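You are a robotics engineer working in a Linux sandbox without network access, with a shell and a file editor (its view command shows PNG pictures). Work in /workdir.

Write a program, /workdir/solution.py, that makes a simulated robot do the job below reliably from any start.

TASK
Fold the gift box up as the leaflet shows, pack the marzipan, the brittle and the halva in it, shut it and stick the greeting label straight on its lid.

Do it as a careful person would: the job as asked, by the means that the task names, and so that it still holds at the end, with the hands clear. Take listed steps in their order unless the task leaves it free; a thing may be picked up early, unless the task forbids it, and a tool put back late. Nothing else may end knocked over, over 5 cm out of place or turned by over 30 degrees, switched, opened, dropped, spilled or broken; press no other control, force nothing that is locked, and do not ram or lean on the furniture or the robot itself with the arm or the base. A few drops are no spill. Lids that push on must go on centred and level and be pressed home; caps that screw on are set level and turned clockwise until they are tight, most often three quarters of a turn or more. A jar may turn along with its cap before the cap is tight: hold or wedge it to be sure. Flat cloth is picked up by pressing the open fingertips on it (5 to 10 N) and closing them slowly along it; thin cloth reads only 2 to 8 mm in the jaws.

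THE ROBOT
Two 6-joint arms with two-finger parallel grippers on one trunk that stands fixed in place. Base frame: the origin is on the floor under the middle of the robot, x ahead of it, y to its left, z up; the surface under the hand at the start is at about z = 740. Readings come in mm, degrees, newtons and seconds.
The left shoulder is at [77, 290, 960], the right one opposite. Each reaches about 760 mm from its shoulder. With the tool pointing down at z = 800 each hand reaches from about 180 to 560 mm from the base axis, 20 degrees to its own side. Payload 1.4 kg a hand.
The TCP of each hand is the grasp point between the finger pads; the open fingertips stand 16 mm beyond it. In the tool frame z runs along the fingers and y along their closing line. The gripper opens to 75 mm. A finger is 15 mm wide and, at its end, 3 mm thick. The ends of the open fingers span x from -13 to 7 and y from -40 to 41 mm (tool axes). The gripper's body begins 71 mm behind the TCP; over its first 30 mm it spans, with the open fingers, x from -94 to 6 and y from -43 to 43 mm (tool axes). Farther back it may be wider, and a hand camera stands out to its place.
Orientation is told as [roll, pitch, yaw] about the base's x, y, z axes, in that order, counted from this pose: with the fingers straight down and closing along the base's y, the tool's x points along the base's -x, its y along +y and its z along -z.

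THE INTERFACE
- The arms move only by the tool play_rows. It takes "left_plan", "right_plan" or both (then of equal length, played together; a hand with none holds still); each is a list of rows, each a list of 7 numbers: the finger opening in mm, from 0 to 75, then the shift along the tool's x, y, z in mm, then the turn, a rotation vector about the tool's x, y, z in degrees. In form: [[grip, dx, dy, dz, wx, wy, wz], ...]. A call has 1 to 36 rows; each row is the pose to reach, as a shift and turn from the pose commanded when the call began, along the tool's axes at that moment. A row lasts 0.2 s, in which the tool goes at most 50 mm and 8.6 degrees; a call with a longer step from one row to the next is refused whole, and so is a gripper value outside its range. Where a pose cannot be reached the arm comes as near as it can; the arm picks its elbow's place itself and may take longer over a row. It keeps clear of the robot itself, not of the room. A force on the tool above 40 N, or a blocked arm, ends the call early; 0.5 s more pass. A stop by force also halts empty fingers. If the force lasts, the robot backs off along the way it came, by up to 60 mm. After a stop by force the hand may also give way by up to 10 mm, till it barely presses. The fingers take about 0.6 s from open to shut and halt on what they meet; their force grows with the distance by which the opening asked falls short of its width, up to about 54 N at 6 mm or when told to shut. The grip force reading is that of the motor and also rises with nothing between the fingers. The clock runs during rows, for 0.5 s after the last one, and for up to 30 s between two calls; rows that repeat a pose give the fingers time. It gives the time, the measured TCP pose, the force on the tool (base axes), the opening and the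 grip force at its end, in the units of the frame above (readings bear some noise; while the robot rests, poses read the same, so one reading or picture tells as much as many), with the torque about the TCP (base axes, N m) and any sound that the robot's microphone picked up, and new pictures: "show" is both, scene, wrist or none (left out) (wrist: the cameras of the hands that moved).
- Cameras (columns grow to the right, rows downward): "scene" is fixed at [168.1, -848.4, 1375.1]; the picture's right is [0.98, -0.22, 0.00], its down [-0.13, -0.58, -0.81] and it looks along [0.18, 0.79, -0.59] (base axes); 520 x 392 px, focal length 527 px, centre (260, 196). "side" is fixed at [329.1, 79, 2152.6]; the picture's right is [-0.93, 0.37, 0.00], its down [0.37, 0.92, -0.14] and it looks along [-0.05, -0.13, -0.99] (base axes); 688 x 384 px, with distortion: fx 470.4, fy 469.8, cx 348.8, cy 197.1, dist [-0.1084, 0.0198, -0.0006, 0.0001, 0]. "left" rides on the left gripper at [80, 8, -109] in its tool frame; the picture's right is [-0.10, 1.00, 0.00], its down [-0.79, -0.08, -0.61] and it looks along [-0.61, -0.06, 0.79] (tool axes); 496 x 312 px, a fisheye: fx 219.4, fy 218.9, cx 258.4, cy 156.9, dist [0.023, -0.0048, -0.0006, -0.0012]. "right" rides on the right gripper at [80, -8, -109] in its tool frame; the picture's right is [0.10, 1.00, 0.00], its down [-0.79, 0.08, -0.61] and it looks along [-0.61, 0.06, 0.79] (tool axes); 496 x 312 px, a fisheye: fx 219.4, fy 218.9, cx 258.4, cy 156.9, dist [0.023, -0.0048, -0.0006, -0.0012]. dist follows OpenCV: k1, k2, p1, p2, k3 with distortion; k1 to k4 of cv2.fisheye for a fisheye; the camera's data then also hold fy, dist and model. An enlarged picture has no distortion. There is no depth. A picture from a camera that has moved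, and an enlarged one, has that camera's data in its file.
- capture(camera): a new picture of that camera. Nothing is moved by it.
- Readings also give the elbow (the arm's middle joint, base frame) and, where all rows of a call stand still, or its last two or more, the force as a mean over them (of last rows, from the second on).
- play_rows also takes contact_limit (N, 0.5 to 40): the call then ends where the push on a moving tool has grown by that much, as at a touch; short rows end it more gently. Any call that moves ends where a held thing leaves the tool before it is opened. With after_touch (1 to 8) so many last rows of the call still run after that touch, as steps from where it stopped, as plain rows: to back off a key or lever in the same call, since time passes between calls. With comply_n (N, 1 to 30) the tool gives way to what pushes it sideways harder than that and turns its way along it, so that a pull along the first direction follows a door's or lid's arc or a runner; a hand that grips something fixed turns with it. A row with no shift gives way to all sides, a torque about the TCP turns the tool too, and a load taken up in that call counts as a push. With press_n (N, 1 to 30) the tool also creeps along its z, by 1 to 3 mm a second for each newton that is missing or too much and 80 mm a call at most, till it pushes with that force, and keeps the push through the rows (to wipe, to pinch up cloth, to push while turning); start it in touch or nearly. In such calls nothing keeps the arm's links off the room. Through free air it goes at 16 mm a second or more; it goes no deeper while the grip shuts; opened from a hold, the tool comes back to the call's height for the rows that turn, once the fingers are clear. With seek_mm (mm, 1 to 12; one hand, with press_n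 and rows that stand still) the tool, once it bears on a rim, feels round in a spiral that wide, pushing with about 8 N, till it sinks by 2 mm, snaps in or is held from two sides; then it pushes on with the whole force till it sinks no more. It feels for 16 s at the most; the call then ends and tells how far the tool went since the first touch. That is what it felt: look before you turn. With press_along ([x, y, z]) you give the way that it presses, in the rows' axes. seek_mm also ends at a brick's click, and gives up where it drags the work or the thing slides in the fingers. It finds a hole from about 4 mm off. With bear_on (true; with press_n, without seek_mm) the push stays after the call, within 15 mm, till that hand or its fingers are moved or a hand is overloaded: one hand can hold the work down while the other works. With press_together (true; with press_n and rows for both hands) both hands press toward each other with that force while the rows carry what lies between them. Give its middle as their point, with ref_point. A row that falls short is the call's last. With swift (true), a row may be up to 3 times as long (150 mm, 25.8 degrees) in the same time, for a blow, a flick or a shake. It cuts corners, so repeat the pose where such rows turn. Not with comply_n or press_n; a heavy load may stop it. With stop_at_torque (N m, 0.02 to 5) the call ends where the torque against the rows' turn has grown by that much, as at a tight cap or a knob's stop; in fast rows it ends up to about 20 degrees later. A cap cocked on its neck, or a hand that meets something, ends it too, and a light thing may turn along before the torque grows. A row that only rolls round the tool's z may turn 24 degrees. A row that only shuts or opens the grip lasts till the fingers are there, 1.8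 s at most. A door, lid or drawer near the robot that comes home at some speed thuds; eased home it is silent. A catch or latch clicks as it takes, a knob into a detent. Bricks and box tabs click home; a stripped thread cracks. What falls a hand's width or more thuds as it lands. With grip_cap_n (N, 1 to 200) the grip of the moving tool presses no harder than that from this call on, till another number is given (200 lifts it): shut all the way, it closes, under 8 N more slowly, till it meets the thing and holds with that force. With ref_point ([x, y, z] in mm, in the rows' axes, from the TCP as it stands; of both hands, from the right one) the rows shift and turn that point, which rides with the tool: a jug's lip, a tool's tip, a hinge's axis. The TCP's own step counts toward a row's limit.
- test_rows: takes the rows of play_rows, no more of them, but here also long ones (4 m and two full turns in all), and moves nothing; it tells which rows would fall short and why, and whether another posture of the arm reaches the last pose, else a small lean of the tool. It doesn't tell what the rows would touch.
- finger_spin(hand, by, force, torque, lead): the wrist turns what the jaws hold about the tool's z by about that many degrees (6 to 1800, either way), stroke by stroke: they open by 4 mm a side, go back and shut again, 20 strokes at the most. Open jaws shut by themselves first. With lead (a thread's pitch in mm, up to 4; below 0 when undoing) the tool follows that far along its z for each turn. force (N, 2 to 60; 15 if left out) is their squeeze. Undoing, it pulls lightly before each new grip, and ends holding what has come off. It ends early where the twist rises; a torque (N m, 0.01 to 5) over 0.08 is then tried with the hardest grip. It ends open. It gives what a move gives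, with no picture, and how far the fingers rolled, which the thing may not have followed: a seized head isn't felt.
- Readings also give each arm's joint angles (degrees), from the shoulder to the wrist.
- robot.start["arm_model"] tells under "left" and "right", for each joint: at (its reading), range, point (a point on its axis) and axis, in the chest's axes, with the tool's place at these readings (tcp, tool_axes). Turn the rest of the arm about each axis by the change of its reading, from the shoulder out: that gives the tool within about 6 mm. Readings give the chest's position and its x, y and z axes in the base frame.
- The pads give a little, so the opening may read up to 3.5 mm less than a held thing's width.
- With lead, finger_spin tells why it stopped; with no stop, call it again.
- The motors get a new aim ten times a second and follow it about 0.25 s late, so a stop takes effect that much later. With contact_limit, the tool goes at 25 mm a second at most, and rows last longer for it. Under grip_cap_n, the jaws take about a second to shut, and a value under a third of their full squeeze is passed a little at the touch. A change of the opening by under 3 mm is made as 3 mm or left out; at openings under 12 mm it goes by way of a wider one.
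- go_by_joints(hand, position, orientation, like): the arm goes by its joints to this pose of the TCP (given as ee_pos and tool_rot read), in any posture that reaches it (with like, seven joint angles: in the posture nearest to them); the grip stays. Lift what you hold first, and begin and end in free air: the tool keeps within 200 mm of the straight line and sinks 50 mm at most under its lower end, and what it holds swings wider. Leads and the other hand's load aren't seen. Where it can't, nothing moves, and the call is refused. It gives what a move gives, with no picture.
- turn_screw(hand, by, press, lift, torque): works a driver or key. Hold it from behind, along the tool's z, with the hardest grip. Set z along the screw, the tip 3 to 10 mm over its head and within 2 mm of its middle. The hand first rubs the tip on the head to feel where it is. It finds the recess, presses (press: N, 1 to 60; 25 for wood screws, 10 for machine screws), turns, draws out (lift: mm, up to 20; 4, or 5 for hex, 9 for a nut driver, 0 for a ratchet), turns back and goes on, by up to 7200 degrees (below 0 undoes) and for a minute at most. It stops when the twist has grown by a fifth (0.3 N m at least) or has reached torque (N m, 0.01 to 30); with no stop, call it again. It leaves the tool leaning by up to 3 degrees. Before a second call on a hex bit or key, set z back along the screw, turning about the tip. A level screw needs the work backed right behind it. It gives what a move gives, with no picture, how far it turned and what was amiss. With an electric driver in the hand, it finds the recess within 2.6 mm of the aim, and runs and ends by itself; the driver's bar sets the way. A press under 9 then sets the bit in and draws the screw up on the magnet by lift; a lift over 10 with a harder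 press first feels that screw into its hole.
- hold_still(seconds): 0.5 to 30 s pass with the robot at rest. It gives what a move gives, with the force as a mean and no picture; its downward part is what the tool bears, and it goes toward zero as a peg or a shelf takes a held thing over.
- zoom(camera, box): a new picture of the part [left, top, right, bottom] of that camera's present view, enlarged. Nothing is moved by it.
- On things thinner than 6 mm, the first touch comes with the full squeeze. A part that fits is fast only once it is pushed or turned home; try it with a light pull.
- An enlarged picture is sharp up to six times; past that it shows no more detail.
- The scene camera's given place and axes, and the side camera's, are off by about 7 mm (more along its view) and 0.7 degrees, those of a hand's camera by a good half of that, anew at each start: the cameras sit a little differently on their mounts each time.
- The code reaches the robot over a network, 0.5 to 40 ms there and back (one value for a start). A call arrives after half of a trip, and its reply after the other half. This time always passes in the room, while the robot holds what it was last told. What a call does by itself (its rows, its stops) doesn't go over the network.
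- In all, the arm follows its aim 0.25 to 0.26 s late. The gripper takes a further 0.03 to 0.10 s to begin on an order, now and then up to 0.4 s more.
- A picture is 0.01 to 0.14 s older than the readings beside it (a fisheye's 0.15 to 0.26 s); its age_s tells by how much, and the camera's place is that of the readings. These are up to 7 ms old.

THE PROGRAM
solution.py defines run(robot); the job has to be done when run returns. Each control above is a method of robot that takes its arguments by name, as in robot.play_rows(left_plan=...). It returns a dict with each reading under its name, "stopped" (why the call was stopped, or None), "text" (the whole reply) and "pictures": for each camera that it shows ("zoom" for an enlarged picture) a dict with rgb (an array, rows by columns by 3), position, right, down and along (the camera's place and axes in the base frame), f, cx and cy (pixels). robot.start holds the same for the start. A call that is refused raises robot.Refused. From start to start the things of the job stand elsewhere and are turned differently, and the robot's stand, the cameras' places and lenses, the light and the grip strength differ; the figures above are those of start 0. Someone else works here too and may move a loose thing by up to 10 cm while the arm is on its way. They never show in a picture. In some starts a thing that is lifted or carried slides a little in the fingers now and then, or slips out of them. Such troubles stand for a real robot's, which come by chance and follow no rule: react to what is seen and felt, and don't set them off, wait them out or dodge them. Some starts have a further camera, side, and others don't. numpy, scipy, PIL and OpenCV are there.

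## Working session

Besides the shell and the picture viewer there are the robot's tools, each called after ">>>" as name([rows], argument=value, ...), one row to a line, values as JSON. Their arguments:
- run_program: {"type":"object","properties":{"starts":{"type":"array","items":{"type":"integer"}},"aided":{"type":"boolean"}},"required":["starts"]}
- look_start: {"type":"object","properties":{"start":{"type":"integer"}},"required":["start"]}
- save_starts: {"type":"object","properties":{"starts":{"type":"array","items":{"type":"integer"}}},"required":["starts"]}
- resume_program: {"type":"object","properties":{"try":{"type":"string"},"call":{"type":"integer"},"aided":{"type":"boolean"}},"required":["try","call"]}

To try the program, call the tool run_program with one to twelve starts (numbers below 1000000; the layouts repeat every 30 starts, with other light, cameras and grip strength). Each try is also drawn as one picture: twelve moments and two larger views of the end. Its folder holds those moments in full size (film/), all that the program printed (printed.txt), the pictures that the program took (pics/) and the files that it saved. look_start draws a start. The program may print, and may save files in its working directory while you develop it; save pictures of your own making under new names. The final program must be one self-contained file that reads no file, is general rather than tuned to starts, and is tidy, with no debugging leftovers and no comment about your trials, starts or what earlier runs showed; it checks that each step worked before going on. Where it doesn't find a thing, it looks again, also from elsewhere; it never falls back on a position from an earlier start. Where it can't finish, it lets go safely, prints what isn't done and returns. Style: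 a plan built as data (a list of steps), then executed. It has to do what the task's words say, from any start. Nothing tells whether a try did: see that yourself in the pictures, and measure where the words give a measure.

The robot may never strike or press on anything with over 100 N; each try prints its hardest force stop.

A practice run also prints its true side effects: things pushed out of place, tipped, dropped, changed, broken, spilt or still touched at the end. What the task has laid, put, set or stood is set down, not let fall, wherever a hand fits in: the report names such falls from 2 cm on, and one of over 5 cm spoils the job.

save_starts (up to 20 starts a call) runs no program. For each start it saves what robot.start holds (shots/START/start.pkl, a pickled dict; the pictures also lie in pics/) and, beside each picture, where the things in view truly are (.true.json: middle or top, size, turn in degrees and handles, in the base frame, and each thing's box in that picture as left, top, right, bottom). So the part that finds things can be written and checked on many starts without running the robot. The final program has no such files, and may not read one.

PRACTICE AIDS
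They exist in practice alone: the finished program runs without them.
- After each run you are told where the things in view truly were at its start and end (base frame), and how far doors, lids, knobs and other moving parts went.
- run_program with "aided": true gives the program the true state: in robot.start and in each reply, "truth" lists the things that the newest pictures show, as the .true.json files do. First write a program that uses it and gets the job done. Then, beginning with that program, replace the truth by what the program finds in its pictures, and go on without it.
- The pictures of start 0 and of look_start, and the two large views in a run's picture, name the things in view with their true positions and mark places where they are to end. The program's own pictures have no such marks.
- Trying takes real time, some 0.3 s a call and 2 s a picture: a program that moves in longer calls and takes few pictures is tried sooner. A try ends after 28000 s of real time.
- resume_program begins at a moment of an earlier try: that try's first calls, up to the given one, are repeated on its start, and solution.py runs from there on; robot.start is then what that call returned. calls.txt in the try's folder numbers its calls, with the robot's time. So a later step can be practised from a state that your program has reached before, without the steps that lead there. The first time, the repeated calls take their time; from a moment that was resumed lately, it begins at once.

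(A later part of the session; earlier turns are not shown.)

```bash
cd /workdir; ls; ls dev; wc -l dev/*.py; cat dev/b.sh; cat dev/base.py dev/boxm.py
```

```text
__pycache__
dev
pics
runs
shots
solution.py
start0
v
b.sh
base.py
boxm.py
cal.py
cal2.py
cal3.py
calfit.py
core.py
dbg.py
drv.py
e1.py
e10.py
e11.py
e12.py
e13.py
e14.py
e15.py
e16.py
e2.py
e3.py
e4.py
e5.py
e6.py
e7.py
e8.py
e9.py
fingerfit.py
fold.py
geo.py
kin.py
lay.py
lib.py
mk.sh
mot.py
old_vis.py
ops.py
ortho.py
plan.py
probe.py
sh2.py
show.py
steps.py
trk.py
vis.py
   36 dev/base.py
   62 dev/boxm.py
   22 dev/cal.py
   10 dev/cal2.py
   32 dev/cal3.py
   33 dev/calfit.py
  111 dev/core.py
   66 dev/dbg.py
   53 dev/drv.py
   24 dev/e1.py
   27 dev/e10.py
   13 dev/e11.py
   23 dev/e12.py
   18 dev/e13.py
   22 dev/e14.py
   15 dev/e15.py
    9 dev/e16.py
   29 dev/e2.py
   19 dev/e3.py
   24 dev/e4.py
   20 dev/e5.py
   25 dev/e6.py
    6 dev/e7.py
   21 dev/e8.py
   14 dev/e9.py
   43 dev/fingerfit.py
   90 dev/fold.py
   53 dev/geo.py
   28 dev/kin.py
   11 dev/lay.py
   36 dev/lib.py
  109 dev/mot.py
   58 dev/old_vis.py
   33 dev/ops.py
    9 dev/ortho.py
   17 dev/plan.py
   10 dev/probe.py
   17 dev/sh2.py
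   17 dev/show.py
    6 dev/steps.py
  159 dev/trk.py
   30 dev/vis.py
 1460 total
#!/bin/sh
# b.sh LAST [RUN STEP] [extra python]
cd /workdir/dev; cat base.py boxm.py vis.py kin.py mot.py trk.py core.py fold.py $(ls side.py pack.py lid.py label.py 2>/dev/null) steps.py drv.py > ../solution.py
R=None; [ -n "$2" ] && [ "$2" != - ] && R="('$(basename $(ls -d /workdir/runs/$2*|head -1))',$3)"
printf '%s\n' "$4" "def run(robot): drive(robot,STEPS[:$1+1],$R)" >> ../solution.py; python3 -m py_compile ../solution.py
import numpy as np, cv2, time, pickle, json
from scipy.spatial.transform import Rotation as Rot
R0=np.diag([-1.,1.,-1.])
def rpy2R(r): return Rot.from_euler('xyz',r,degrees=True).as_matrix()@R0
def R2rpy(R): return Rot.from_matrix(R@R0.T).as_euler('xyz',degrees=True)
def rv(v): return Rot.from_rotvec(np.asarray(v,float),degrees=True).as_matrix()
def logR(R): return Rot.from_matrix(R).as_rotvec(degrees=True)
def T_(R,p):
    T=np.eye(4); T[:3,:3]=R; T[:3,3]=p; return T
def inv(T): return T_(T[:3,:3].T,-T[:3,:3].T@T[:3,3])
def Rx(a): return rv([a,0,0])
def Ry(a): return rv([0,a,0])
def Rz(a): return rv([0,0,a])
def interp(A,B,s):
    return T_(A[:3,:3]@rv(s*logR(A[:3,:3].T@B[:3,:3])),A[:3,3]*(1-s)+B[:3,3]*s)
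def pose(r,h): return T_(rpy2R(r[h+'_tool_rot']),r[h+'_ee_pos'])
def camT(p): return T_(np.stack([p['right'],p['down'],p['along']],1),p['position'])
def project(p,P,T=None):
    if T is None: T=camT(p)
    Q=(np.asarray(P,float)-T[:3,3])@T[:3,:3]
    f=p['f']; fy=p.get('fy',f)
    if p.get('model')=='fisheye':
        r=np.hypot(Q[...,0],Q[...,1])+1e-9; th=np.arctan2(r,Q[...,2]); k=p['dist']
        d=th*(1+k[0]*th**2+k[1]*th**4+k[2]*th**6+k[3]*th**8)/r
        x,y=Q[...,0]*d,Q[...,1]*d
    else:
        x,y=Q[...,0]/Q[...,2],Q[...,1]/Q[...,2]
        if 'dist' in p:
            k=p['dist']; r2=x*x+y*y; d=1+k[0]*r2+k[1]*r2**2+k[4]*r2**3
            x,y=x*d+2*k[2]*x*y+k[3]*(r2+2*x*x),y*d+k[2]*(r2+2*y*y)+2*k[3]*x*y
    return np.stack([f*x+p['cx'],fy*y+p['cy']],-1)
def loadpic(fn):
    p=json.load(open(fn.replace('.png','.json')))
    p={k:(np.array(v) if isinstance(v,list) else v) for k,v in p.items()}
    p['rgb']=cv2.imread(fn)[:,:,::-1].copy(); return p
np.set_printoptions(precision=1,suppress=True,linewidth=200)
# ---- the blank, flat, in the box frame: x to the lid, y to the left, z up from the card's middle plane
HALF_T=1.4
XW,XL,XT=61.6,124.6,244.3
YW,YTOP,YIN,YEAR,YWING=98.35,161.3,168.0,95.0,87.1
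def mir(pts,sx=1,sy=1):
    p=np.array(pts,float)*[sx,sy]
    return p if sx*sy>0 else p[::-1]
def sym(pts):
    p=np.array(pts,float); return np.vstack([p,(p*[1,-1])[::-1]])
EAR=[(64.5,95),(121.7,95),(119.4,127),(105.8,151.8),(68.5,151.8),(64.5,148)]
WING=[(126.5,87.1),(237.2,87.1),(218.3,140.6),(178.3,140.6),(161.3,131.4),(146.3,119.7),(138.3,111.8),(132,103),(128,95)]
PANELS={}
def add(name,parent,piv,axis,poly):
    poly=np.array(poly,float)
    if np.sum(poly[:,0]*np.roll(poly[:,1],-1)-poly[:,1]*np.roll(poly[:,0],-1))<0: poly=poly[::-1]
    PANELS[name]=dict(parent=parent,piv=np.r_[piv,0.],axis=np.r_[axis,0.],poly=poly)
add('base',None,(0,0),(1,0),sym([(-XW,YW),(XW,YW)]))
add('front','base',(-XW,0),(0,1),sym([(-XW,YEAR),(-124,YEAR),(-124,10),(-117,7),(-114,2)]))
add('back','base',(XW,0),(0,-1),sym([(XW,YEAR),(XL,YEAR)]))
add('lid','back',(XL,0),(0,-1),sym([(XL,YWING),(XT,YWING)]))
add('tuck','lid',(XT,0),(0,-1),sym([(XT,82.5),(283,82.3),(291.5,78.6),(297.2,71.4),(300.6,62)]))
for s,n in ((1,'L'),(-1,'R')):
    add('outer'+n,'base',(0,s*YW),(s,0),mir([(-62.5,YW),(62.5,YW),(62.5,YTOP),(-62.5,YTOP)],1,s))
    add('top'+n,'outer'+n,(0,s*YTOP),(s,0),mir([(-58,YTOP),(58,YTOP),(58,YIN),(-58,YIN)],1,s))
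    add('inner'+n,'top'+n,(0,s*YIN),(s,0),mir([(-58,YIN),(58,YIN),(55.3,228.3),(-55.3,228.3)],1,s))
    add('earF'+n,'front',(0,s*YEAR),(s,0),mir(EAR,-1,s))
    add('earB'+n,'back',(0,s*YEAR),(s,0),mir(EAR,1,s))
    add('wing'+n,'lid',(0,s*YWING),(s,0),mir(WING,1,s))
def frames(ang):
    F={}
    for n,p in PANELS.items():
        if p['parent'] is None: F[n]=np.eye(4); continue
        R=rv(p['axis']*ang.get(n,0.))
        F[n]=F[p['parent']]@T_(R,p['piv']-R@p['piv'])
    return F
def tf(T,P): return np.asarray(P,float)@T[:3,:3].T+T[:3,3]
def flat_outline(step=4.):
    pts,nrm=[],[]
    polys=[p['poly'].astype(np.float32) for p in PANELS.values()]
    for poly in polys:
        for a,b in zip(poly,np.roll(poly,-1,0)):
            L=np.linalg.norm(b-a)
            if L<6: continue
            d=(b-a)/L; n=np.array([d[1],-d[0]])
            for s in np.linspace(2.5,L-2.5,max(1,int(L/step))):
                q=a+d*s
                if abs(q[1])>227 and 19<abs(q[0])<45: continue
                if all(cv2.pointPolygonTest(o,tuple(float(v) for v in q+n*k),False)<0 for o in polys for k in (1,7)):
                    pts.append(q); nrm.append(n)
    z=np.zeros((len(pts),1))
    return np.hstack([pts,z]),np.hstack([nrm,z])
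def sample(img,u):
    u=(u-.5).astype(np.float32)
    return cv2.remap(img,u[...,0],u[...,1],cv2.INTER_LINEAR,borderMode=cv2.BORDER_CONSTANT,borderValue=np.nan)
def delta(x): return T_(rv(x[3:6]),x[:3])
def draw_box(img,p,B,ang,C=None,scale=1,col=(255,0,255)):
    F=frames(ang)
    for n,q in PANELS.items():
        poly=q['poly']; pts=np.vstack([np.linspace(a,b,6) for a,b in zip(poly,np.roll(poly,-1,0))])
        u=project(p,tf(B@F[n],np.c_[pts,np.full(len(pts),HALF_T)]),C)*scale-.5
        cv2.polylines(img,[(u*16).astype(np.int32)],True,col,1,cv2.LINE_AA,4)
    return img
```

```bash
cd /workdir; cat dev/kin.py dev/mot.py dev/core.py
```

```text
JOINTS=(0,1,3,4,5,6)
class Kin:
    def __init__(s,m,chest=960.):
        s.at=np.array(m['at'])[list(JOINTS)]; s.rng=np.array(m['range'])[list(JOINTS)]
        s.pt=np.array(m['point'])[list(JOINTS)]+[0,0,chest]; s.ax=np.array(m['axis'])[list(JOINTS)]
        s.ax/=np.linalg.norm(s.ax,axis=1)[:,None]
        u,_,v=np.linalg.svd(np.array(m['tool_axes']).T)
        s.T0=T_(u@v,np.array(m['tcp'])+[0,0,chest])
    def chain(s,q):
        T=np.eye(4); pts=[]; axs=[]
        for p,a,d in zip(s.pt,s.ax,np.radians(q-s.at)):
            pts.append(T[:3,:3]@p+T[:3,3]); axs.append(T[:3,:3]@a)
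            R=cv2.Rodrigues(a*d)[0]; T=T@T_(R,p-R@p)
        return T@s.T0,np.array(pts),np.array(axs)
    def fk(s,q): return s.chain(q)[0]
    def jac(s,q):
        T,p,a=s.chain(q)
        return T,np.vstack([np.radians(np.cross(a,T[:3,3]-p)).T,a.T])
    def ik(s,G,q,n=30):
        q=np.array(q,float)
        for _ in range(n):
            T,J=s.jac(q); e=np.r_[G[:3,3]-T[:3,3],np.degrees(cv2.Rodrigues(G[:3,:3]@T[:3,:3].T)[0][:,0])]
            if np.abs(e).max()<.02: break
            w=np.array([1,1,1,4,4,4.]); Jw=J*w[:,None]
            d=np.linalg.solve(Jw.T@Jw+.02*np.eye(6),Jw.T@(e*w))
            q=np.clip(q+d*min(1,25/np.abs(d).max()),s.rng[:,0],s.rng[:,1])
        return q,np.linalg.norm(e[:3])+4*np.linalg.norm(e[3:])
def joints(r,h): return np.array(r[h+'_joint angles'])[list(JOINTS)]
H=('left','right')
DEAD=np.array([.34,1.2,.93,.74,.72,.62])
LASH=np.array([.18,.08,.05,.08,.08,.16])
STIFF=np.radians([75,70,70,10,10,10.])
FLEX=np.array([0,.02,.01,.6,.38,.3])
TIP=np.array([1.,0,16])
def grav(K,q):
    T,p,a=K.chain(q)
    tau=np.zeros(6)
    for c,m,l in (((p[1]+p[2])/2,1.5,2),((p[2]+p[3])/2,1.,3),(p[4],.8,5),(tf(T,[-40,0,-110]),1.,6)):
        tau[:l]+=np.sum(a[:l]*np.cross((c-p[:l])/1000,[0,0,-9.8*m]),1)
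    return tau
class Arm:
    def __init__(s,h,r,model):
        s.h=h; s.K=Kin(model); s.off=np.zeros(6); s.mount=np.zeros(6); s.dead=DEAD.copy()
        s.q=joints(r,h); s.read(r); s.qc=s.q.copy(); s.cmd=s.K.fk(s.q); s.grip=min(75,r[h+'_finger_gap']); s.goal=s.pose(); s.load=np.zeros(6)
    def read(s,r):
        s.q=s.K.ik(pose(r,s.h),joints(r,s.h))[0]; s.gap=r[s.h+'_finger_gap']
    def lag(s): return np.clip((s.qc-s.load-s.q)/(.7*s.dead),-1,1) if hasattr(s,'load') else np.zeros(6)
    def bend(s,q,lag): return s.off+FLEX*grav(s.K,q)-LASH*lag
    def pose(s): return s.K.fk(s.q+s.bend(s.q,s.lag()))
    def camera(s,p): return s.pose()@inv(s.K.fk(s.q))@camT(p)@delta(s.mount)
    def force(s):
        J=s.K.jac(s.q)[1]; J[:3]*=180/np.pi/1000
        return np.linalg.solve(J.T,(s.qc-s.q)*STIFF)[:3]
    def rows(s,way):
        warned=0; out=[]; q=s.q.copy(); lag=s.lag(); last=s.cmd; g0=s.grip
        for T,g,F in way:
            qt,err=s.K.ik(T,q+s.off)
            if err>5 and not warned: warned=1; print('unreachable',s.h,T[:3,3],R2rpy(T[:3,:3]),qt,err)
            qn=qt-s.bend(qt,0)
            lag=np.clip(lag+(qn+LASH*lag-q)/.15,-1,1)
            q=qn+LASH*lag
            _,p,a=s.K.chain(q)
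            load=np.sum(a*np.cross((tf(T,TIP)-p)/1000,F),1)/STIFF
            qc=np.clip(q+lag*s.dead+load,s.K.rng[:,0]+.3,s.K.rng[:,1]-.3)
            out.append((s.K.fk(qc),g,qc,load))
        return out
def step_size(A,B): return max(np.linalg.norm(A[:3,3]-B[:3,3])/49,np.linalg.norm(logR(A[:3,:3].T@B[:3,:3]))/8.4)
class Bot:
    def __init__(s,robot):
        s.robot=robot; s.r=robot.start
        s.arm={h:Arm(h,s.r,s.r['arm_model'][h]) for h in H}
    def take(s,r):
        s.r=r
        for a in s.arm.values(): a.read(r)
        return r
    def jump(s,h,T):
        a=s.arm[h]; q,_=a.K.ik(T,[25,30,90,60,90,25]); q=q-a.bend(q,0); C=a.K.fk(q)
        s.take(s.robot.go_by_joints(hand=h,position=[float(v) for v in C[:3,3]],orientation=[float(v) for v in R2rpy(C[:3,:3])]))
        a.cmd=C; a.qc=q; a.goal=T; a.load=np.zeros(6); a.lost=False
    def play(s,ways,**kw):
        n=max(len(v) for v in ways.values())
        rows={h:s.arm[h].rows(v+[v[-1]]*(n-len(v))) for h,v in ways.items()}
        fine={h:[] for h in rows}; last={h:s.arm[h].cmd for h in rows}
        for i in range(n):
            m=int(np.ceil(max(1e-3,*(step_size(last[h],rows[h][i][0]) for h in rows))))
            for h in rows:
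                fine[h]+=[(interp(last[h],rows[h][i][0],(k+1)/m),)+rows[h][i][1:] for k in range(m)]; last[h]=rows[h][i][0]
        n=len(fine[h])
        for k in range(0,n,36):
            plans={}
            for h,v in fine.items():
                I=inv(s.arm[h].cmd)
                plans[h+'_plan']=[[float(np.clip(g,0,75))]+[float(x) for x in np.r_[(I@T)[:3,3],logR((I@T)[:3,:3])]] for T,g,_,_ in v[k:k+36]]
            s.take(s.robot.play_rows(**plans,**{**kw,**({} if k+36>=n else {'show':'none'})}))
            for h,v in fine.items():
                a=s.arm[h]; a.cmd,a.grip,a.qc,a.load=v[k:k+36][-1]; a.goal=ways[h][-1][0]
            for k_,v_ in s.r.items():
                if 'out of reach' in k_: print('SHORT',k_[:5],v_[:90],s.arm[k_[:5].strip('_ ')].goal[:3,3]); s.arm[k_[:5].strip('_ ')].lost=True
            if s.r['stopped']:
                print('STOP',s.r['stopped'])
                for h in rows:
                    a=s.arm[h]; a.qc=a.q.copy(); a.cmd=a.K.fk(a.q); a.load=np.zeros(6); a.goal=a.pose()
                break
        return s.r
    def move(s,mm=20,deg=5,hold=0,kw={},**tg):
        """each target: pose or (pose, grip[, force])"""
        legs={}
        for h,Ts in tg.items():
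            if not isinstance(Ts,list): Ts=[Ts]
            a=s.arm[h]; A=a.goal; g0=a.grip; F0=getattr(a,'F',np.zeros(3)); v=[]
            for T in Ts:
                T=T if isinstance(T,tuple) else (T,)
                B=T[0]; g1=T[1] if len(T)>1 and T[1] is not None else g0; F1=np.array(T[2],float) if len(T)>2 else np.zeros(3)
                n=int(max(1,np.ceil(np.linalg.norm(A[:3,3]-B[:3,3])/mm),np.ceil(np.linalg.norm(logR(A[:3,:3].T@B[:3,:3]))/deg),np.ceil(np.linalg.norm(F1-F0)/3)))
                v+=[(interp(A,B,t),g0+(g1-g0)*t,F0+(F1-F0)*t) for t in np.arange(1,n+1)/n]
                A,g0,F0=B,g1,F1
            legs[h]=v+[v[-1]]*hold; a.F=F0
        return s.play(legs,**kw)
    def err(s,h):
        a=s.arm[h]; return tf(a.pose(),TIP)-tf(a.goal,TIP)
    def settle(s,*hs,tol=1.2,tries=3):
        for _ in range(tries):
            todo=[h for h in hs if np.linalg.norm(s.err(h))>tol]
            if not todo: break
            for h in todo:
                a=s.arm[h]; qt,_=a.K.ik(a.goal,a.q); e=qt-(a.q+a.bend(a.q,a.lag())); lead=a.qc-a.q
                J=a.K.jac(a.q)[1]
                big=np.abs(e)*np.linalg.norm(J[:3],axis=0)>.35*tol
                qc=np.where(~big,a.qc,np.where(lead*e>0,a.qc+e+np.sign(e)*np.maximum(0,.8*a.dead-np.abs(lead)),a.q+e+np.sign(e)*.85*a.dead))
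                a.next=qc
            plans={}
            for h in todo:
                a=s.arm[h]; T=a.K.fk(a.next); D=inv(a.cmd)@T
                plans[h+'_plan']=[[float(a.grip)]+[float(x)*t for x in np.r_[D[:3,3],logR(D[:3,:3])]] for t in (.5,1)]
                a.cmd=T; a.qc=a.next
            s.take(s.robot.play_rows(**plans))
def at(p,R,pt=TIP): return T_(R,np.asarray(p,float)-R@np.asarray(pt,float))
S=dict(left=1,right=-1); LR=dict(left='L',right='R'); OTHER=dict(left='right',right='left')
OPEN=75; TABLE=740.; CARD_Z=741.5
CREASE=.0138
class Trouble(Exception):
    """A step did not go as planned."""
def sincos(a): return np.sin(np.radians(a)),np.cos(np.radians(a))
def axes(z,x):
    z=np.array(z,float)/np.linalg.norm(z); x=np.array(x,float); x=x-z*(x@z); x/=np.linalg.norm(x)
    return np.stack([x,np.cross(z,x),z],1)
def hand(h,lean,pitch=0,yaw=0):
    """Tool axes: leaning outward, pitched (below 0 the fingers point ahead), and turned so that the camera goes outward."""
    return Rx(-S[h]*lean)@Ry(pitch)@Rz(-S[h]*yaw)@R0
def up(T,z): return planar(0,0,0,z)@T
def back_off(T,d): return T@planar(0,0,0,-d)
def yaw_of(T): return np.degrees(np.arctan2(T[1,0],T[0,0]))
def finger_points(gap):
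    z=np.linspace(15,-50,27); edge=np.interp(-z,[-15,-6,15,30,40,43],[-4,-14,-35,-55,-75,-94]); thick=np.interp(-z,[-15,0,12,30,50],[3,5.3,7.6,15,24])
    P=np.vstack([np.c_[edge,0*z+3,z],np.c_[0*z+6,thick,z]])+[0,gap/2,0]
    return np.vstack([P,P*[1,-1,1]])
def touch(F,panel,R,spot,side=-1,gap=0):
    """The tool's pose with its tip at a spot of a panel and the fingers just touching the outer (-1) or inner (1) face."""
    T=at([*spot,0],F[:3,:3].T@R); P=tf(T,finger_points(gap))
    T[2,3]+=side*(HALF_T-(P[outside(panel,P)<.5,2]*side).min())
    return F@T
class Core:
    def __init__(s,robot):
        s.robot=robot; s.bot=Bot(robot); s.arm=s.bot.arm; s.B=planar(350,-30,0,CARD_Z); s.ang={n:0. for n in NAMES}
        s.frame={}; s.holding=set(); s.error=(8,3.5)
    def move(s,**k): return s.bot.move(**k)
    def view(s,camera):
        p=s.robot.capture(camera=camera)['pictures'][camera]; hands=[(a.pose(),a.gap,h==camera) for h,a in s.arm.items()]
        if camera not in H: return View(p,camT(p),hands,None,(8,.8))
        a=s.arm[camera]; return View(p,a.camera(p),hands,tf(a.pose(),TIP),s.error)
    def look(s,*hs,scan={},moved=None,must=True):
        """Finds the box afresh with these hands' cameras; scan: hinges that have been worked, with the range they may be in."""
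        views=[s.view(h) for h in hs]; moved=moved or ((3,3,1) if s.holding else (10,10,3))
        spread={n:2. for n in NAMES if s.ang[n]>5}; spread.update({n:12. for n in scan})
        def fit(B,reaches):
            f=Fit(views,B,s.ang).refine(spread,moved,reaches)
            for n,(low,high) in scan.items(): f.scan(n,low,high)
            return f.refine({**spread,**{n:5. for n in scan}},(3,3,1),(6,4,2.5)) if scan else f
        f=fit(s.B,(14,8,5,3,2.5))
        if f.share<.8 and must:
            f=max([f]+[fit(B,(20,12,8,5,3,2.5)) for B in search(views,s.B,s.ang,24 if s.holding else 120,10 if s.holding else 35,3)],key=Fit.score)
        s.seen(hs,f)
        if not f.sound():
            if must: raise Trouble('the box is not to be made out')
            return f
        s.B,s.ang=f.B,f.ang; s.frame.update({h:f.B for h in H if h not in s.holding}); s.frame.update({h:E@f.B for h,E in zip(hs,f.shifts)})
        return f
    def seen(s,hs,f): pass
    def home_pose(s,h): return s.B@at([-25,S[h]*160,185],hand(h,15,0,75))
    def home(s,*hs,grip=OPEN): s.move(mm=35,deg=7,hold=2,**{h:(s.home_pose(h),grip) for h in hs})
    def survey(s,**scan):
        free=[h for h in H if h not in s.holding]; s.home(*free)
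        return s.look(*free,scan=scan)
    def aim(s,grip=0,**poses):
        """Goes to these poses (box frame, the last near the work) and measures there how the box lies for each hand."""
        s.move(mm=35,deg=7,hold=2,**{h:[(s.frame[h]@T,grip) for T in Ts] for h,Ts in poses.items()})
        s.look(*poses,must=False)
    def hold(s,h,spot,R,force=11,gap=0):
        """Pins the card to the table with the fingertips."""
        T=at([*spot,HALF_T],R); s.aim(gap,**{h:[up(T,110),up(T,30)]}); T=s.frame[h]@T
        s.move(mm=8,hold=1,**{h:[(up(T,10),gap),(T,gap),(T,gap,[0,0,-force])]}); s.holding.add(h)
    def let_go(s,h):
        if h in s.holding:
            T=s.arm[h].goal; s.holding.remove(h); s.move(mm=25,**{h:[T,up(T,15),up(T,110)]})
    def stroke(s,h,panel,keys,spot,side=-1,push=1.,gap=0):
        """Waypoints (box frame) that swing a panel through keys of (angle, lean, pitch, yaw), with the force its crease takes."""
        keys=np.array(keys,float); p=PANELS[panel]; way=[]
        radius=np.linalg.norm(np.cross(np.r_[spot,0]-p['piv'],p['axis'])); width=np.ptp(p['poly']@p['axis'][:2])
        for t in np.linspace(0,len(keys)-1,int(np.abs(np.diff(keys[:,0])).sum()/9)+2):
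            a,*turn=[np.interp(t,range(len(keys)),k) for k in keys.T]; F=frames({**s.ang,panel:a})[panel]
            bend=max(0,min(a-s.ang[panel],max(.45*a,15))) if side<0 else -15
            way.append((touch(F,panel,hand(h,*turn),spot,side,gap),gap,F[:3,2]*push*CREASE*width*bend/radius))
        return way
    def follow(s,ways,**k):
        return s.move(**{'mm':10,**k},**{h:[(s.frame[h]@w[0],w[1],s.frame[h][:3,:3]@(w[2] if len(w)>2 else np.zeros(3))) for w in way] for h,way in ways.items()})
    def wait(s,seconds): s.bot.take(s.robot.hold_still(seconds=seconds))
    # ---- finding the blank and calibrating the arms on it
    def find_blank(s):
        views=[s.view(c) for c in s.robot.start['pictures']]
        fits=[Fit(views,B,s.ang).refine({},(15,15,5),(24,16,10,6,4,2.5)) for B in search(views,planar(350,-30,0,CARD_Z),s.ang,220,45,2)]
        f=max(fits,key=Fit.score)
        if not f.sound(): raise Trouble('the blank is not to be made out')
        s.B=f.B; s.frame={h:s.B for h in H}
    def calibrate(s):
        """Looks at the flat blank from several postures and fits each arm's joint offsets and camera mount."""
        x,y=np.clip(s.B[0,3]+50,340,420),s.B[1,3]*.7; shots={h:[] for h in H}
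        s.move(mm=35,deg=7,**{h:T_(a.pose()[:3,:3],np.r_[a.pose()[:2,3],max(a.pose()[2,3],950)]) for h,a in s.arm.items()})
        for dx,dy,z,*turn in ((-20,150,930,10,0,0),(20,120,870,0,-25,-20),(-30,170,860,48,5,0),(30,180,875,30,-25,25),(-40,150,885,20,-5,85),(10,165,845,20,0,10)):
            s.move(mm=35,deg=7,hold=3,**{h:(T_(hand(h,*turn),[x+dx,y+S[h]*dy,z]),OPEN) for h in H})
            for h,a in s.arm.items():
                v=s.view(h); f=Fit([v],s.B,s.ang).refine({},(.01,.01,.01),(26,18,12,8,5,3,2.5))
                if f.sound(): shots[h].append((a.q.copy(),a.bend(a.q,a.lag())-a.off,inv(a.K.fk(a.q))@camT(v.p),inv(f.shifts[0]@s.B)@v.C,np.abs(a.qc-a.q),v.p))
        if min(map(len,shots.values()))<4: raise Trouble('too few views of the blank')
        mounts={h:fit_mount([t[5] for t in shots[h]],shots[h][0][2],OPEN) for h in H}
        def misses(x):
            out=[]
            for h,own in zip(H,x[3:].reshape(2,12)):
                out.append(np.linalg.cholesky(mounts[h][1]).T@(own[6:]-mounts[h][0]))
                for q,bend,X,C,_,_ in shots[h]:
                    model=s.arm[h].K.fk(q+bend+own[:6]); true=s.B@planar(*x[:3])@C@inv(X@delta(own[6:]))
                    out.append(np.r_[tf(true,TIP)-tf(model,TIP),logR(true[:3,:3]@model[:3,:3].T)*4])
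            return np.ravel(out)*2
        own=np.r_[1/np.array([1,1.2,1.2,2,1.5,2]),np.zeros(6)]
        x,r,_=robust_fit(misses,np.r_[np.zeros(9),mounts['left'][0],np.zeros(6),mounts['right'][0]],2,3,np.r_[1/6,1/6,1,own,own])
        if np.percentile(np.abs(r),90)>14: raise Trouble('the views of the blank disagree')
        for h,own in zip(H,x[3:].reshape(2,12)):
            a=s.arm[h]; a.off,a.mount=own[:6],own[6:]; a.goal=a.pose(); a.dead=(DEAD+np.median([t[4] for t in shots[h]],0))/2
        s.B=s.B@planar(*x[:3]); s.frame={h:s.B for h in H}; s.error=(4,1.2); s.cal=(x,np.percentile(np.abs(r),90)/2)
```

```bash
cd /workdir; cat dev/fold.py dev/steps.py dev/drv.py
```

```text
def prising(length,start,squeeze,top):
    """The way of a pad that lifts a flap by its edge: distance from the hinge, height, squeeze, and press on the table."""
    edge=length*sincos(start)[1]-2; way=[(edge,0,0,4),(edge,0,squeeze,4),(edge,0,squeeze,4),(edge,0,squeeze,0)]
    for a in np.linspace(start,top,9)[1:]:
        below=max(length*sincos(start)[0],np.interp(a,(22,55),(0,15)))
        way.append((length*sincos(a)[1]-2,length*sincos(a)[0]-below,squeeze*np.interp(a,(0,45,65),(1,.7,.1)),0))
    return way
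class Fold(Core):
    def pads(s,x,way,lean=14,**k):
        """Moves both outer finger pads alike; way: (y, z, squeeze, press). Returns where the pads are in the box frame."""
        pad={h:[1,S[h]*OPEN/2,15] for h in H}
        s.follow({h:[(at([x,S[h]*y,z+s.floor[h]],hand(h,lean),pad[h]),OPEN,[0,-S[h]*f,-fz]) for y,z,f,fz in way] for h in H},**k)
        return {h:tf(inv(s.frame[h])@s.arm[h].pose(),pad[h]) for h in H}
    def prise(s,x,root,length,top=40):
        """Lifts two opposite flaps off the table by squeezing their edges between the hands' pads."""
        edge=root+length; s.floor={h:0 for h in H}
        s.aim(OPEN,**{h:[at([x,S[h]*(edge+12),z],hand(h,14),[1,S[h]*OPEN/2,15]) for z in (90,28)] for h in H})
        p=s.pads(x,[(edge+12,12,0,0),(edge+12,-1.5,0,0),(edge+12,-1.5,0,4)],hold=1); s.floor={h:p[h][2]+1.5 for h in H}
        s.pads(x,[(edge-2,-1.5,0,4),(edge-2,-1.5,9,4)],mm=5,hold=1)
        arc=[(root+length*sincos(a)[1]-2,length*sincos(a)[0]-3,9*(1-a/70),0) for a in (6,12,20,30,top)]
        s.pads(x,[(edge-2,-1.5,9,0)]+arc,mm=5,hold=10)
        s.pads(x,[(arc[-1][0]+4,arc[-1][1]-6,0,0),(edge+12,20,0,0)],mm=12,hold=2)
    def ear_grip(s,h,wall,ear=58,slant=38,out=32,along=38,side=0):
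        """The tool's pose (box frame) with a back ear between the pads, the fingers slanted in the ear's plane."""
        u,w=np.array([0,S[h],0.]),np.array([1,0,0.]); si,co=sincos(slant); name='earB'+LR[h]
        return frames({'back':wall,name:ear})[name]@at([XW+along,S[h]*(YEAR+out),side],axes(-(co*u+si*w),si*u-co*w),[1,0,15])
    def gripping(s,what,*hs):
        if min(s.arm[h].gap for h in hs)<.8: raise Trouble(what+' is not in the jaws')
    def prise_back_ears(s):
        s.survey(); s.prise(88,YEAR,56.8); s.ang.update(earBL=16,earBR=16); s.look(*H,scan=dict(earBL=(0,40),earBR=(0,40)))
    def raise_back(s):
        """Takes the back wall by both ears, stands it up and carries the blank to the working place by it."""
        arc=[(YEAR+56.8*sincos(a)[1],56.8*sincos(a)[0]-15,0,0) for a in (22,30,40,50,58)]
        s.pads(88,[(YEAR+63,4,0,0)]+arc,mm=8,hold=1)
        def first(h,wall,out=32): return s.ear_grip(h,wall,58,0,out,28)
        s.follow({h:[(first(h,0,38),14),(first(h,0),14),(first(h,0),0)] for h in H},hold=2); s.gripping('an ear',*H)
        start={h:up(s.frame[h],-2) for h in H}; way=inv(s.B)@s.place
        def carried(h,t): return start[h]@interp(np.eye(4),way,t)
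        s.move(mm=10,hold=2,**{h:[(carried(h,.5*(a/48)**2)@first(h,a),0) for a in (8,16,24,32,40,48)] for h in H})
        for h in H:
            a,b=carried(h,.5)@first(h,48),carried(h,.5)@s.ear_grip(h,48)
            s.move(mm=10,hold=2,**{h:[(a,16),(b,16),(b,16),(b,0)]}); s.gripping('an ear',h)
        s.move(mm=10,hold=2,**{h:[(carried(h,.5+.5*t)@s.ear_grip(h,48+38*t),0) for t in (.2,.4,.6,.8,1)] for h in H})
        s.B=s.place; s.frame={h:carried(h,1) for h in H}; s.ang.update(back=86,earBL=58,earBR=58)
    def crease_back(s):
        """The left hand clamps its ear flat, the right pushes the other flat; then the left folds the wall far over, so that it stays upright."""
        def flat(wall,out=33,along=40,side=0): return s.ear_grip('left',wall,0,62,out,along,side)@planar(0,0,180)
        def aside(h,y=180,z=110): return at([0,S[h]*y,z],hand(h,28,-10,-10))
        def release(h):
            s.holding={OTHER[h]}; s.ang['earB'+LR[h]]=34
            s.follow({h:[(s.ear_grip(h,86),26),(s.ear_grip(h,86),26),(s.ear_grip(h,86,out=70,along=70),26),(aside(h),OPEN)]},mm=20,deg=7,hold=3)
            s.look(h,scan={'back':(60,100),'earB'+LR[h]:(15,60)},moved=(15,15,5))
        release('left'); wall=s.ang['back']; s.ang['earBL']=2
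        s.follow({'left':[(flat(wall,75,85,18),OPEN),(flat(wall,62,55,18),OPEN),(flat(wall,33,34,16),OPEN)]},mm=14,deg=7,hold=1)
        s.follow({'left':[(flat(wall,33,34,16*t),max(10,OPEN*t)) for t in (.7,.4,.1,0)]+[(flat(wall),10),(flat(wall),0)]},mm=8,hold=3); s.gripping('the ear','left')
        release('right'); way=s.stroke('right','earBR',[(s.ang['earBR']+22,8,-36,90),(-4,8,-36,90)],(XW+28,-YEAR-40),1)
        s.follow({'right':[(up(way[0][0],70),0)]},mm=25,deg=7); s.follow({'right':[way[0][:2]]+way}); s.wait(5)
        s.follow({'right':[way[0][:2],(up(way[0][0],70),0),(at([-20,-250,160],hand('right',15,0,60)),0)]},mm=25,deg=7)
        s.follow({'left':[(flat(a),0) for a in (95,105,115,125,135,143)]},hold=1); s.wait(8)
        s.follow({'left':[(flat(a),0) for a in (130,115,100,87)]+[(flat(87),60),(flat(87,side=12),60),(flat(87,70,80,12),60),(aside('left',z=140),OPEN)]},mm=15,deg=7)
        s.holding=set(); s.ang.update(back=80,earBL=8,earBR=10); s.survey(back=(0,100),earBL=(0,60),earBR=(0,60),lid=(0,40))
    def lift_front(s):
        """Prises the front wall off the table with a finger pad, while the left hand pins the base right behind it."""
        h='right'; gap=46; s.hold('left',(19,12),hand('left',41,-6,90),14)
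        def pad(r,z,f=0,fz=0,y=-48): return at([-XW-r,y,z],hand(h,0,-18,90),[1,gap/2,15]),gap,[f,.35*f,-fz]
        s.aim(gap,right=[pad(74,90,y=-110)[0],pad(74,28)[0]])
        for _ in range(3):
            s.follow({h:[pad(74,12),pad(74,-1.5),pad(74,-1.5,0,4)]},hold=1); floor=max(-3,tf(inv(s.frame[h])@s.arm[h].pose(),[1,gap/2,15])[2])
            s.follow({h:[pad(r,floor+z,f,fz) for r,z,f,fz in prising(62.4,s.ang['front'],7,68)]},mm=6,hold=12); s.peek('lifted'); print(s.state(['front']),s.bot.err(h))
            s.follow({h:[pad(50,32),pad(76,30)]},hold=3); s.look(h,scan=dict(front=(0,60)))
            if s.ang['front']>24: return
        raise Trouble('the front wall did not lift')
    def crease_front(s):
        h='right'; way=s.stroke(h,'front',[(s.ang['front']+5,14,-28,90),(90,32,-22,75),(115,38,-18,45),(146,40,-15,20)],(-XW-46,-28))
        s.follow({h:[(up(back_off(way[0][0],8),-6)@planar(0,22,0),0)]+way+[(*way[-1][:2],way[-1][2]*1.6)]})
        s.wait(8)
        s.follow({h:[w[:2] for w in way[::-2][:4]]+[(at((-100,-40,60),hand(h,28,-18,80)),0),(at((-90,-90,120),hand(h,20,-5,80)),0)]},mm=18)
        s.let_go('left'); s.ang.update(front=80); s.survey(front=(0,100),earFR=(0,40))
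        if s.ang['front']<70: raise Trouble('the front wall does not stand')
    def crease_ear(s,h,wall):
        ear='ear'+wall+LR[h]
        if OTHER[h] not in s.holding: s.let_go(h); s.home(h); s.hold(OTHER[h],(4,-S[h]*45),hand(OTHER[h],25,0,90),16,60)
        if wall=='F': keys=[(s.ang[ear]-18,15,0,90),(45,20,0,90),(90,33,0,90),(148,35,3,90)]
        else: keys=[(s.ang[ear]-18,50,0,0),(45,50,-10,0),(90,45,-35,0),(148,42,-42,0)]
        way=s.stroke(h,ear,keys,((XW+27)*(1 if wall=='B' else -1),S[h]*(YEAR+42))); first=way[0][0]
        s.aim(**{h:([at((0,S[h]*230,130),first[:3,:3])] if wall=='B' else [])+[back_off(first,90),back_off(first,45)]})
        s.follow({h:way+[(*way[-1][:2],way[-1][2]*2)]}); s.wait(6)
        leave=s.stroke(h,ear,[(140,*keys[-1][1:]),(85,*keys[2][1:]),(62,*keys[2][1:])],((XW+27)*(1 if wall=='B' else -1),S[h]*(YEAR+42)))
        s.follow({h:[w[:2] for w in leave]+[(back_off(leave[-1][0],80),0)]},mm=18)
        s.ang[ear]=84; s.survey(**{ear:(30,100),dict(F='front',B='back')[wall]:(60,95)})
class Job(Fold):
    def choose_place(s):
        T=s.robot.things; left=min(T[n]['centre'][1] for n in ('marzipan','brittle','halva'))-70; right=T['greeting label']['centre'][1]+70
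        s.place=planar(415,np.clip((left+right)/2+10,-90,60),0,CARD_Z)
STEPS=[('find_blank',),('calibrate',),('choose_place',),('prise_back_ears',),('raise_back',),('crease_back',),('lift_front',),('crease_front',),
 ('crease_ear','right','F'),('crease_ear','right','B'),('crease_ear','left','F'),('crease_ear','left','B')]
def ints(v): return ','.join(f'{x:.0f}' for x in v)
SHORT={'front wall':'front','back wall':'back','lid':'lid','tuck flap':'tuck'}
for s_,n_ in (('left','L'),('right','R')):
    SHORT.update({s_+' outer wall':'outer'+n_,s_+' wall top':'top'+n_,s_+' inner wall':'inner'+n_,s_+' front ear':'earF'+n_,s_+' back ear':'earB'+n_,s_+' lid wing':'wing'+n_})
class Rec:
    def __init__(s,robot,n):
        s._r=robot; s.start=robot.start; s.Refused=robot.Refused; s.n=n; s.things={}; s.fresh={}; s.eat(robot.start)
    def eat(s,r):
        for t in r.get('truth',[]):
            s.things[t['name']]=t
            if 'now' in t and t['name'][9:] in SHORT: s.fresh[SHORT[t['name'][9:]]]=t['now']
    def __getattr__(s,n):
        def f(**k):
            if n=='play_rows': s.fresh={}
            r=getattr(s._r,n)(**k); s.n+=1; s.eat(r); return r
        return f
class Dev(Job):
    def true_B(s):
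        t=s.robot.things['gift box']; return planar(*t['centre'][:2],t['yaw']+90,CARD_Z)
    def seen(s,hs,f):
        r=s.robot; D=inv(s.true_B())@f.B if r.things else np.eye(4); bad=[f'{n}={f.ang[n]:.0f}({a:.0f})' for n,a in r.fresh.items() if abs(a-f.ang[n])>5]
        if bad or not f.sound() or f.share<.75 or np.linalg.norm(D[:2,3])>9 or VERBOSE:
            print(f'  look#{len(s.log)}',''.join(h[0] for h in hs),f.count,f'{f.share:.2f} d{ints([*D[:2,3],yaw_of(D)])}',*bad,*[ints(e[:3]) for e in f.errors if VERBOSE])
        s.log.append(dict(step=s.step,views=[(v.p,v.C,v.pivot,v.error) for v in f.views],hs=hs,hands={h:(a.pose(),a.gap) for h,a in s.arm.items()},B0=s.B,ang0=dict(s.ang),B=f.B,ang=dict(f.ang),shifts=f.shifts,true=dict(r.fresh),trueB=s.true_B() if r.things else None))
    def peek(s,name='',cam='scene',size=210,at=(10,0,60)):
        p=s.cams.get(cam) or s.robot.capture(camera=cam)['pictures'][cam]; s.cams[cam]=p
        m=tf(s.B,at); u=project(p,m); w=size*p['f']/np.linalg.norm(m-p['position']); hh,ww=p['rgb'].shape[:2]
        r=s.robot.zoom(camera=cam,box=[int(v) for v in (max(0,u[0]-w),max(0,u[1]-w*.7),min(ww,u[0]+w),min(hh,u[1]+w*.7))])
        s.peeks.append((f'{s.step} {name}',r['pictures']['zoom']['rgb']))
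    def state(s,names=None): return ' '.join(f'{n}={a:.0f}' for n,a in s.ang.items() if abs(a)>9 and n not in s.robot.fresh).upper()+' '+ ' '.join(f'{n}={a:.0f}' for n,a in sorted(s.robot.fresh.items()) if (abs(a)>4 if names is None else n in names))
    def wait(s,seconds):
        super().wait(seconds)
        if PEEK: s.peek('wait'); [s.robot.capture(camera=c) for c in s.cams]; print('   held',s.state(),*[f'e{ints(s.bot.err(h))}' for h in H])
def drive(robot,steps,resume=None):
    """steps: names of Dev methods with arguments; resume: (run, index of the last step done)"""
    if resume:
        d=pickle.load(open(f'/workdir/runs/{resume[0]}/state{resume[1]}.pkl','rb')); s=Dev.__new__(Dev); s.robot=Rec(robot,d.pop('n')); s.robot.things=d.pop('things')
        s.bot=Bot.__new__(Bot); s.bot.robot=s.robot; s.bot.r=robot.start; s.arm=s.bot.arm={}
        for h,v in d.pop('arm').items():
            a=s.arm[h]=Arm.__new__(Arm); a.__dict__.update(v); a.K=Kin.__new__(Kin); a.K.__dict__.update(v['K'])
        s.__dict__.update(d)
    else: s=Dev(Rec(robot,0)); s.cams={c:p for c,p in robot.start['pictures'].items() if c not in H}
    s.log=[]; s.peeks=[]
    try:
        for i,(name,*args) in enumerate(steps):
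            if resume and i<=resume[1]: continue
            s.step=f'{i}{name}'; getattr(s,name)(*args); t=s.robot.things.get('gift box')
            print(i,name,*args,'@',s.robot.n,ints([*t['centre'][:2],t['yaw']+90,t['tilt']]) if t else '',s.state())
            d={k:v for k,v in s.__dict__.items() if k not in ('robot','bot','arm','log','peeks')}
            pickle.dump({**d,'n':s.robot.n,'things':s.robot.things,'arm':{h:a.__dict__|{'K':a.K.__dict__} for h,a in s.arm.items()}},open(f'state{i}.pkl','wb'))
    except Trouble as e: print('TROUBLE',s.step,e); s.peek('trouble')
    finally: pickle.dump((s.log,s.peeks),open('log.pkl','wb'))
VERBOSE=0; PEEK=1
```

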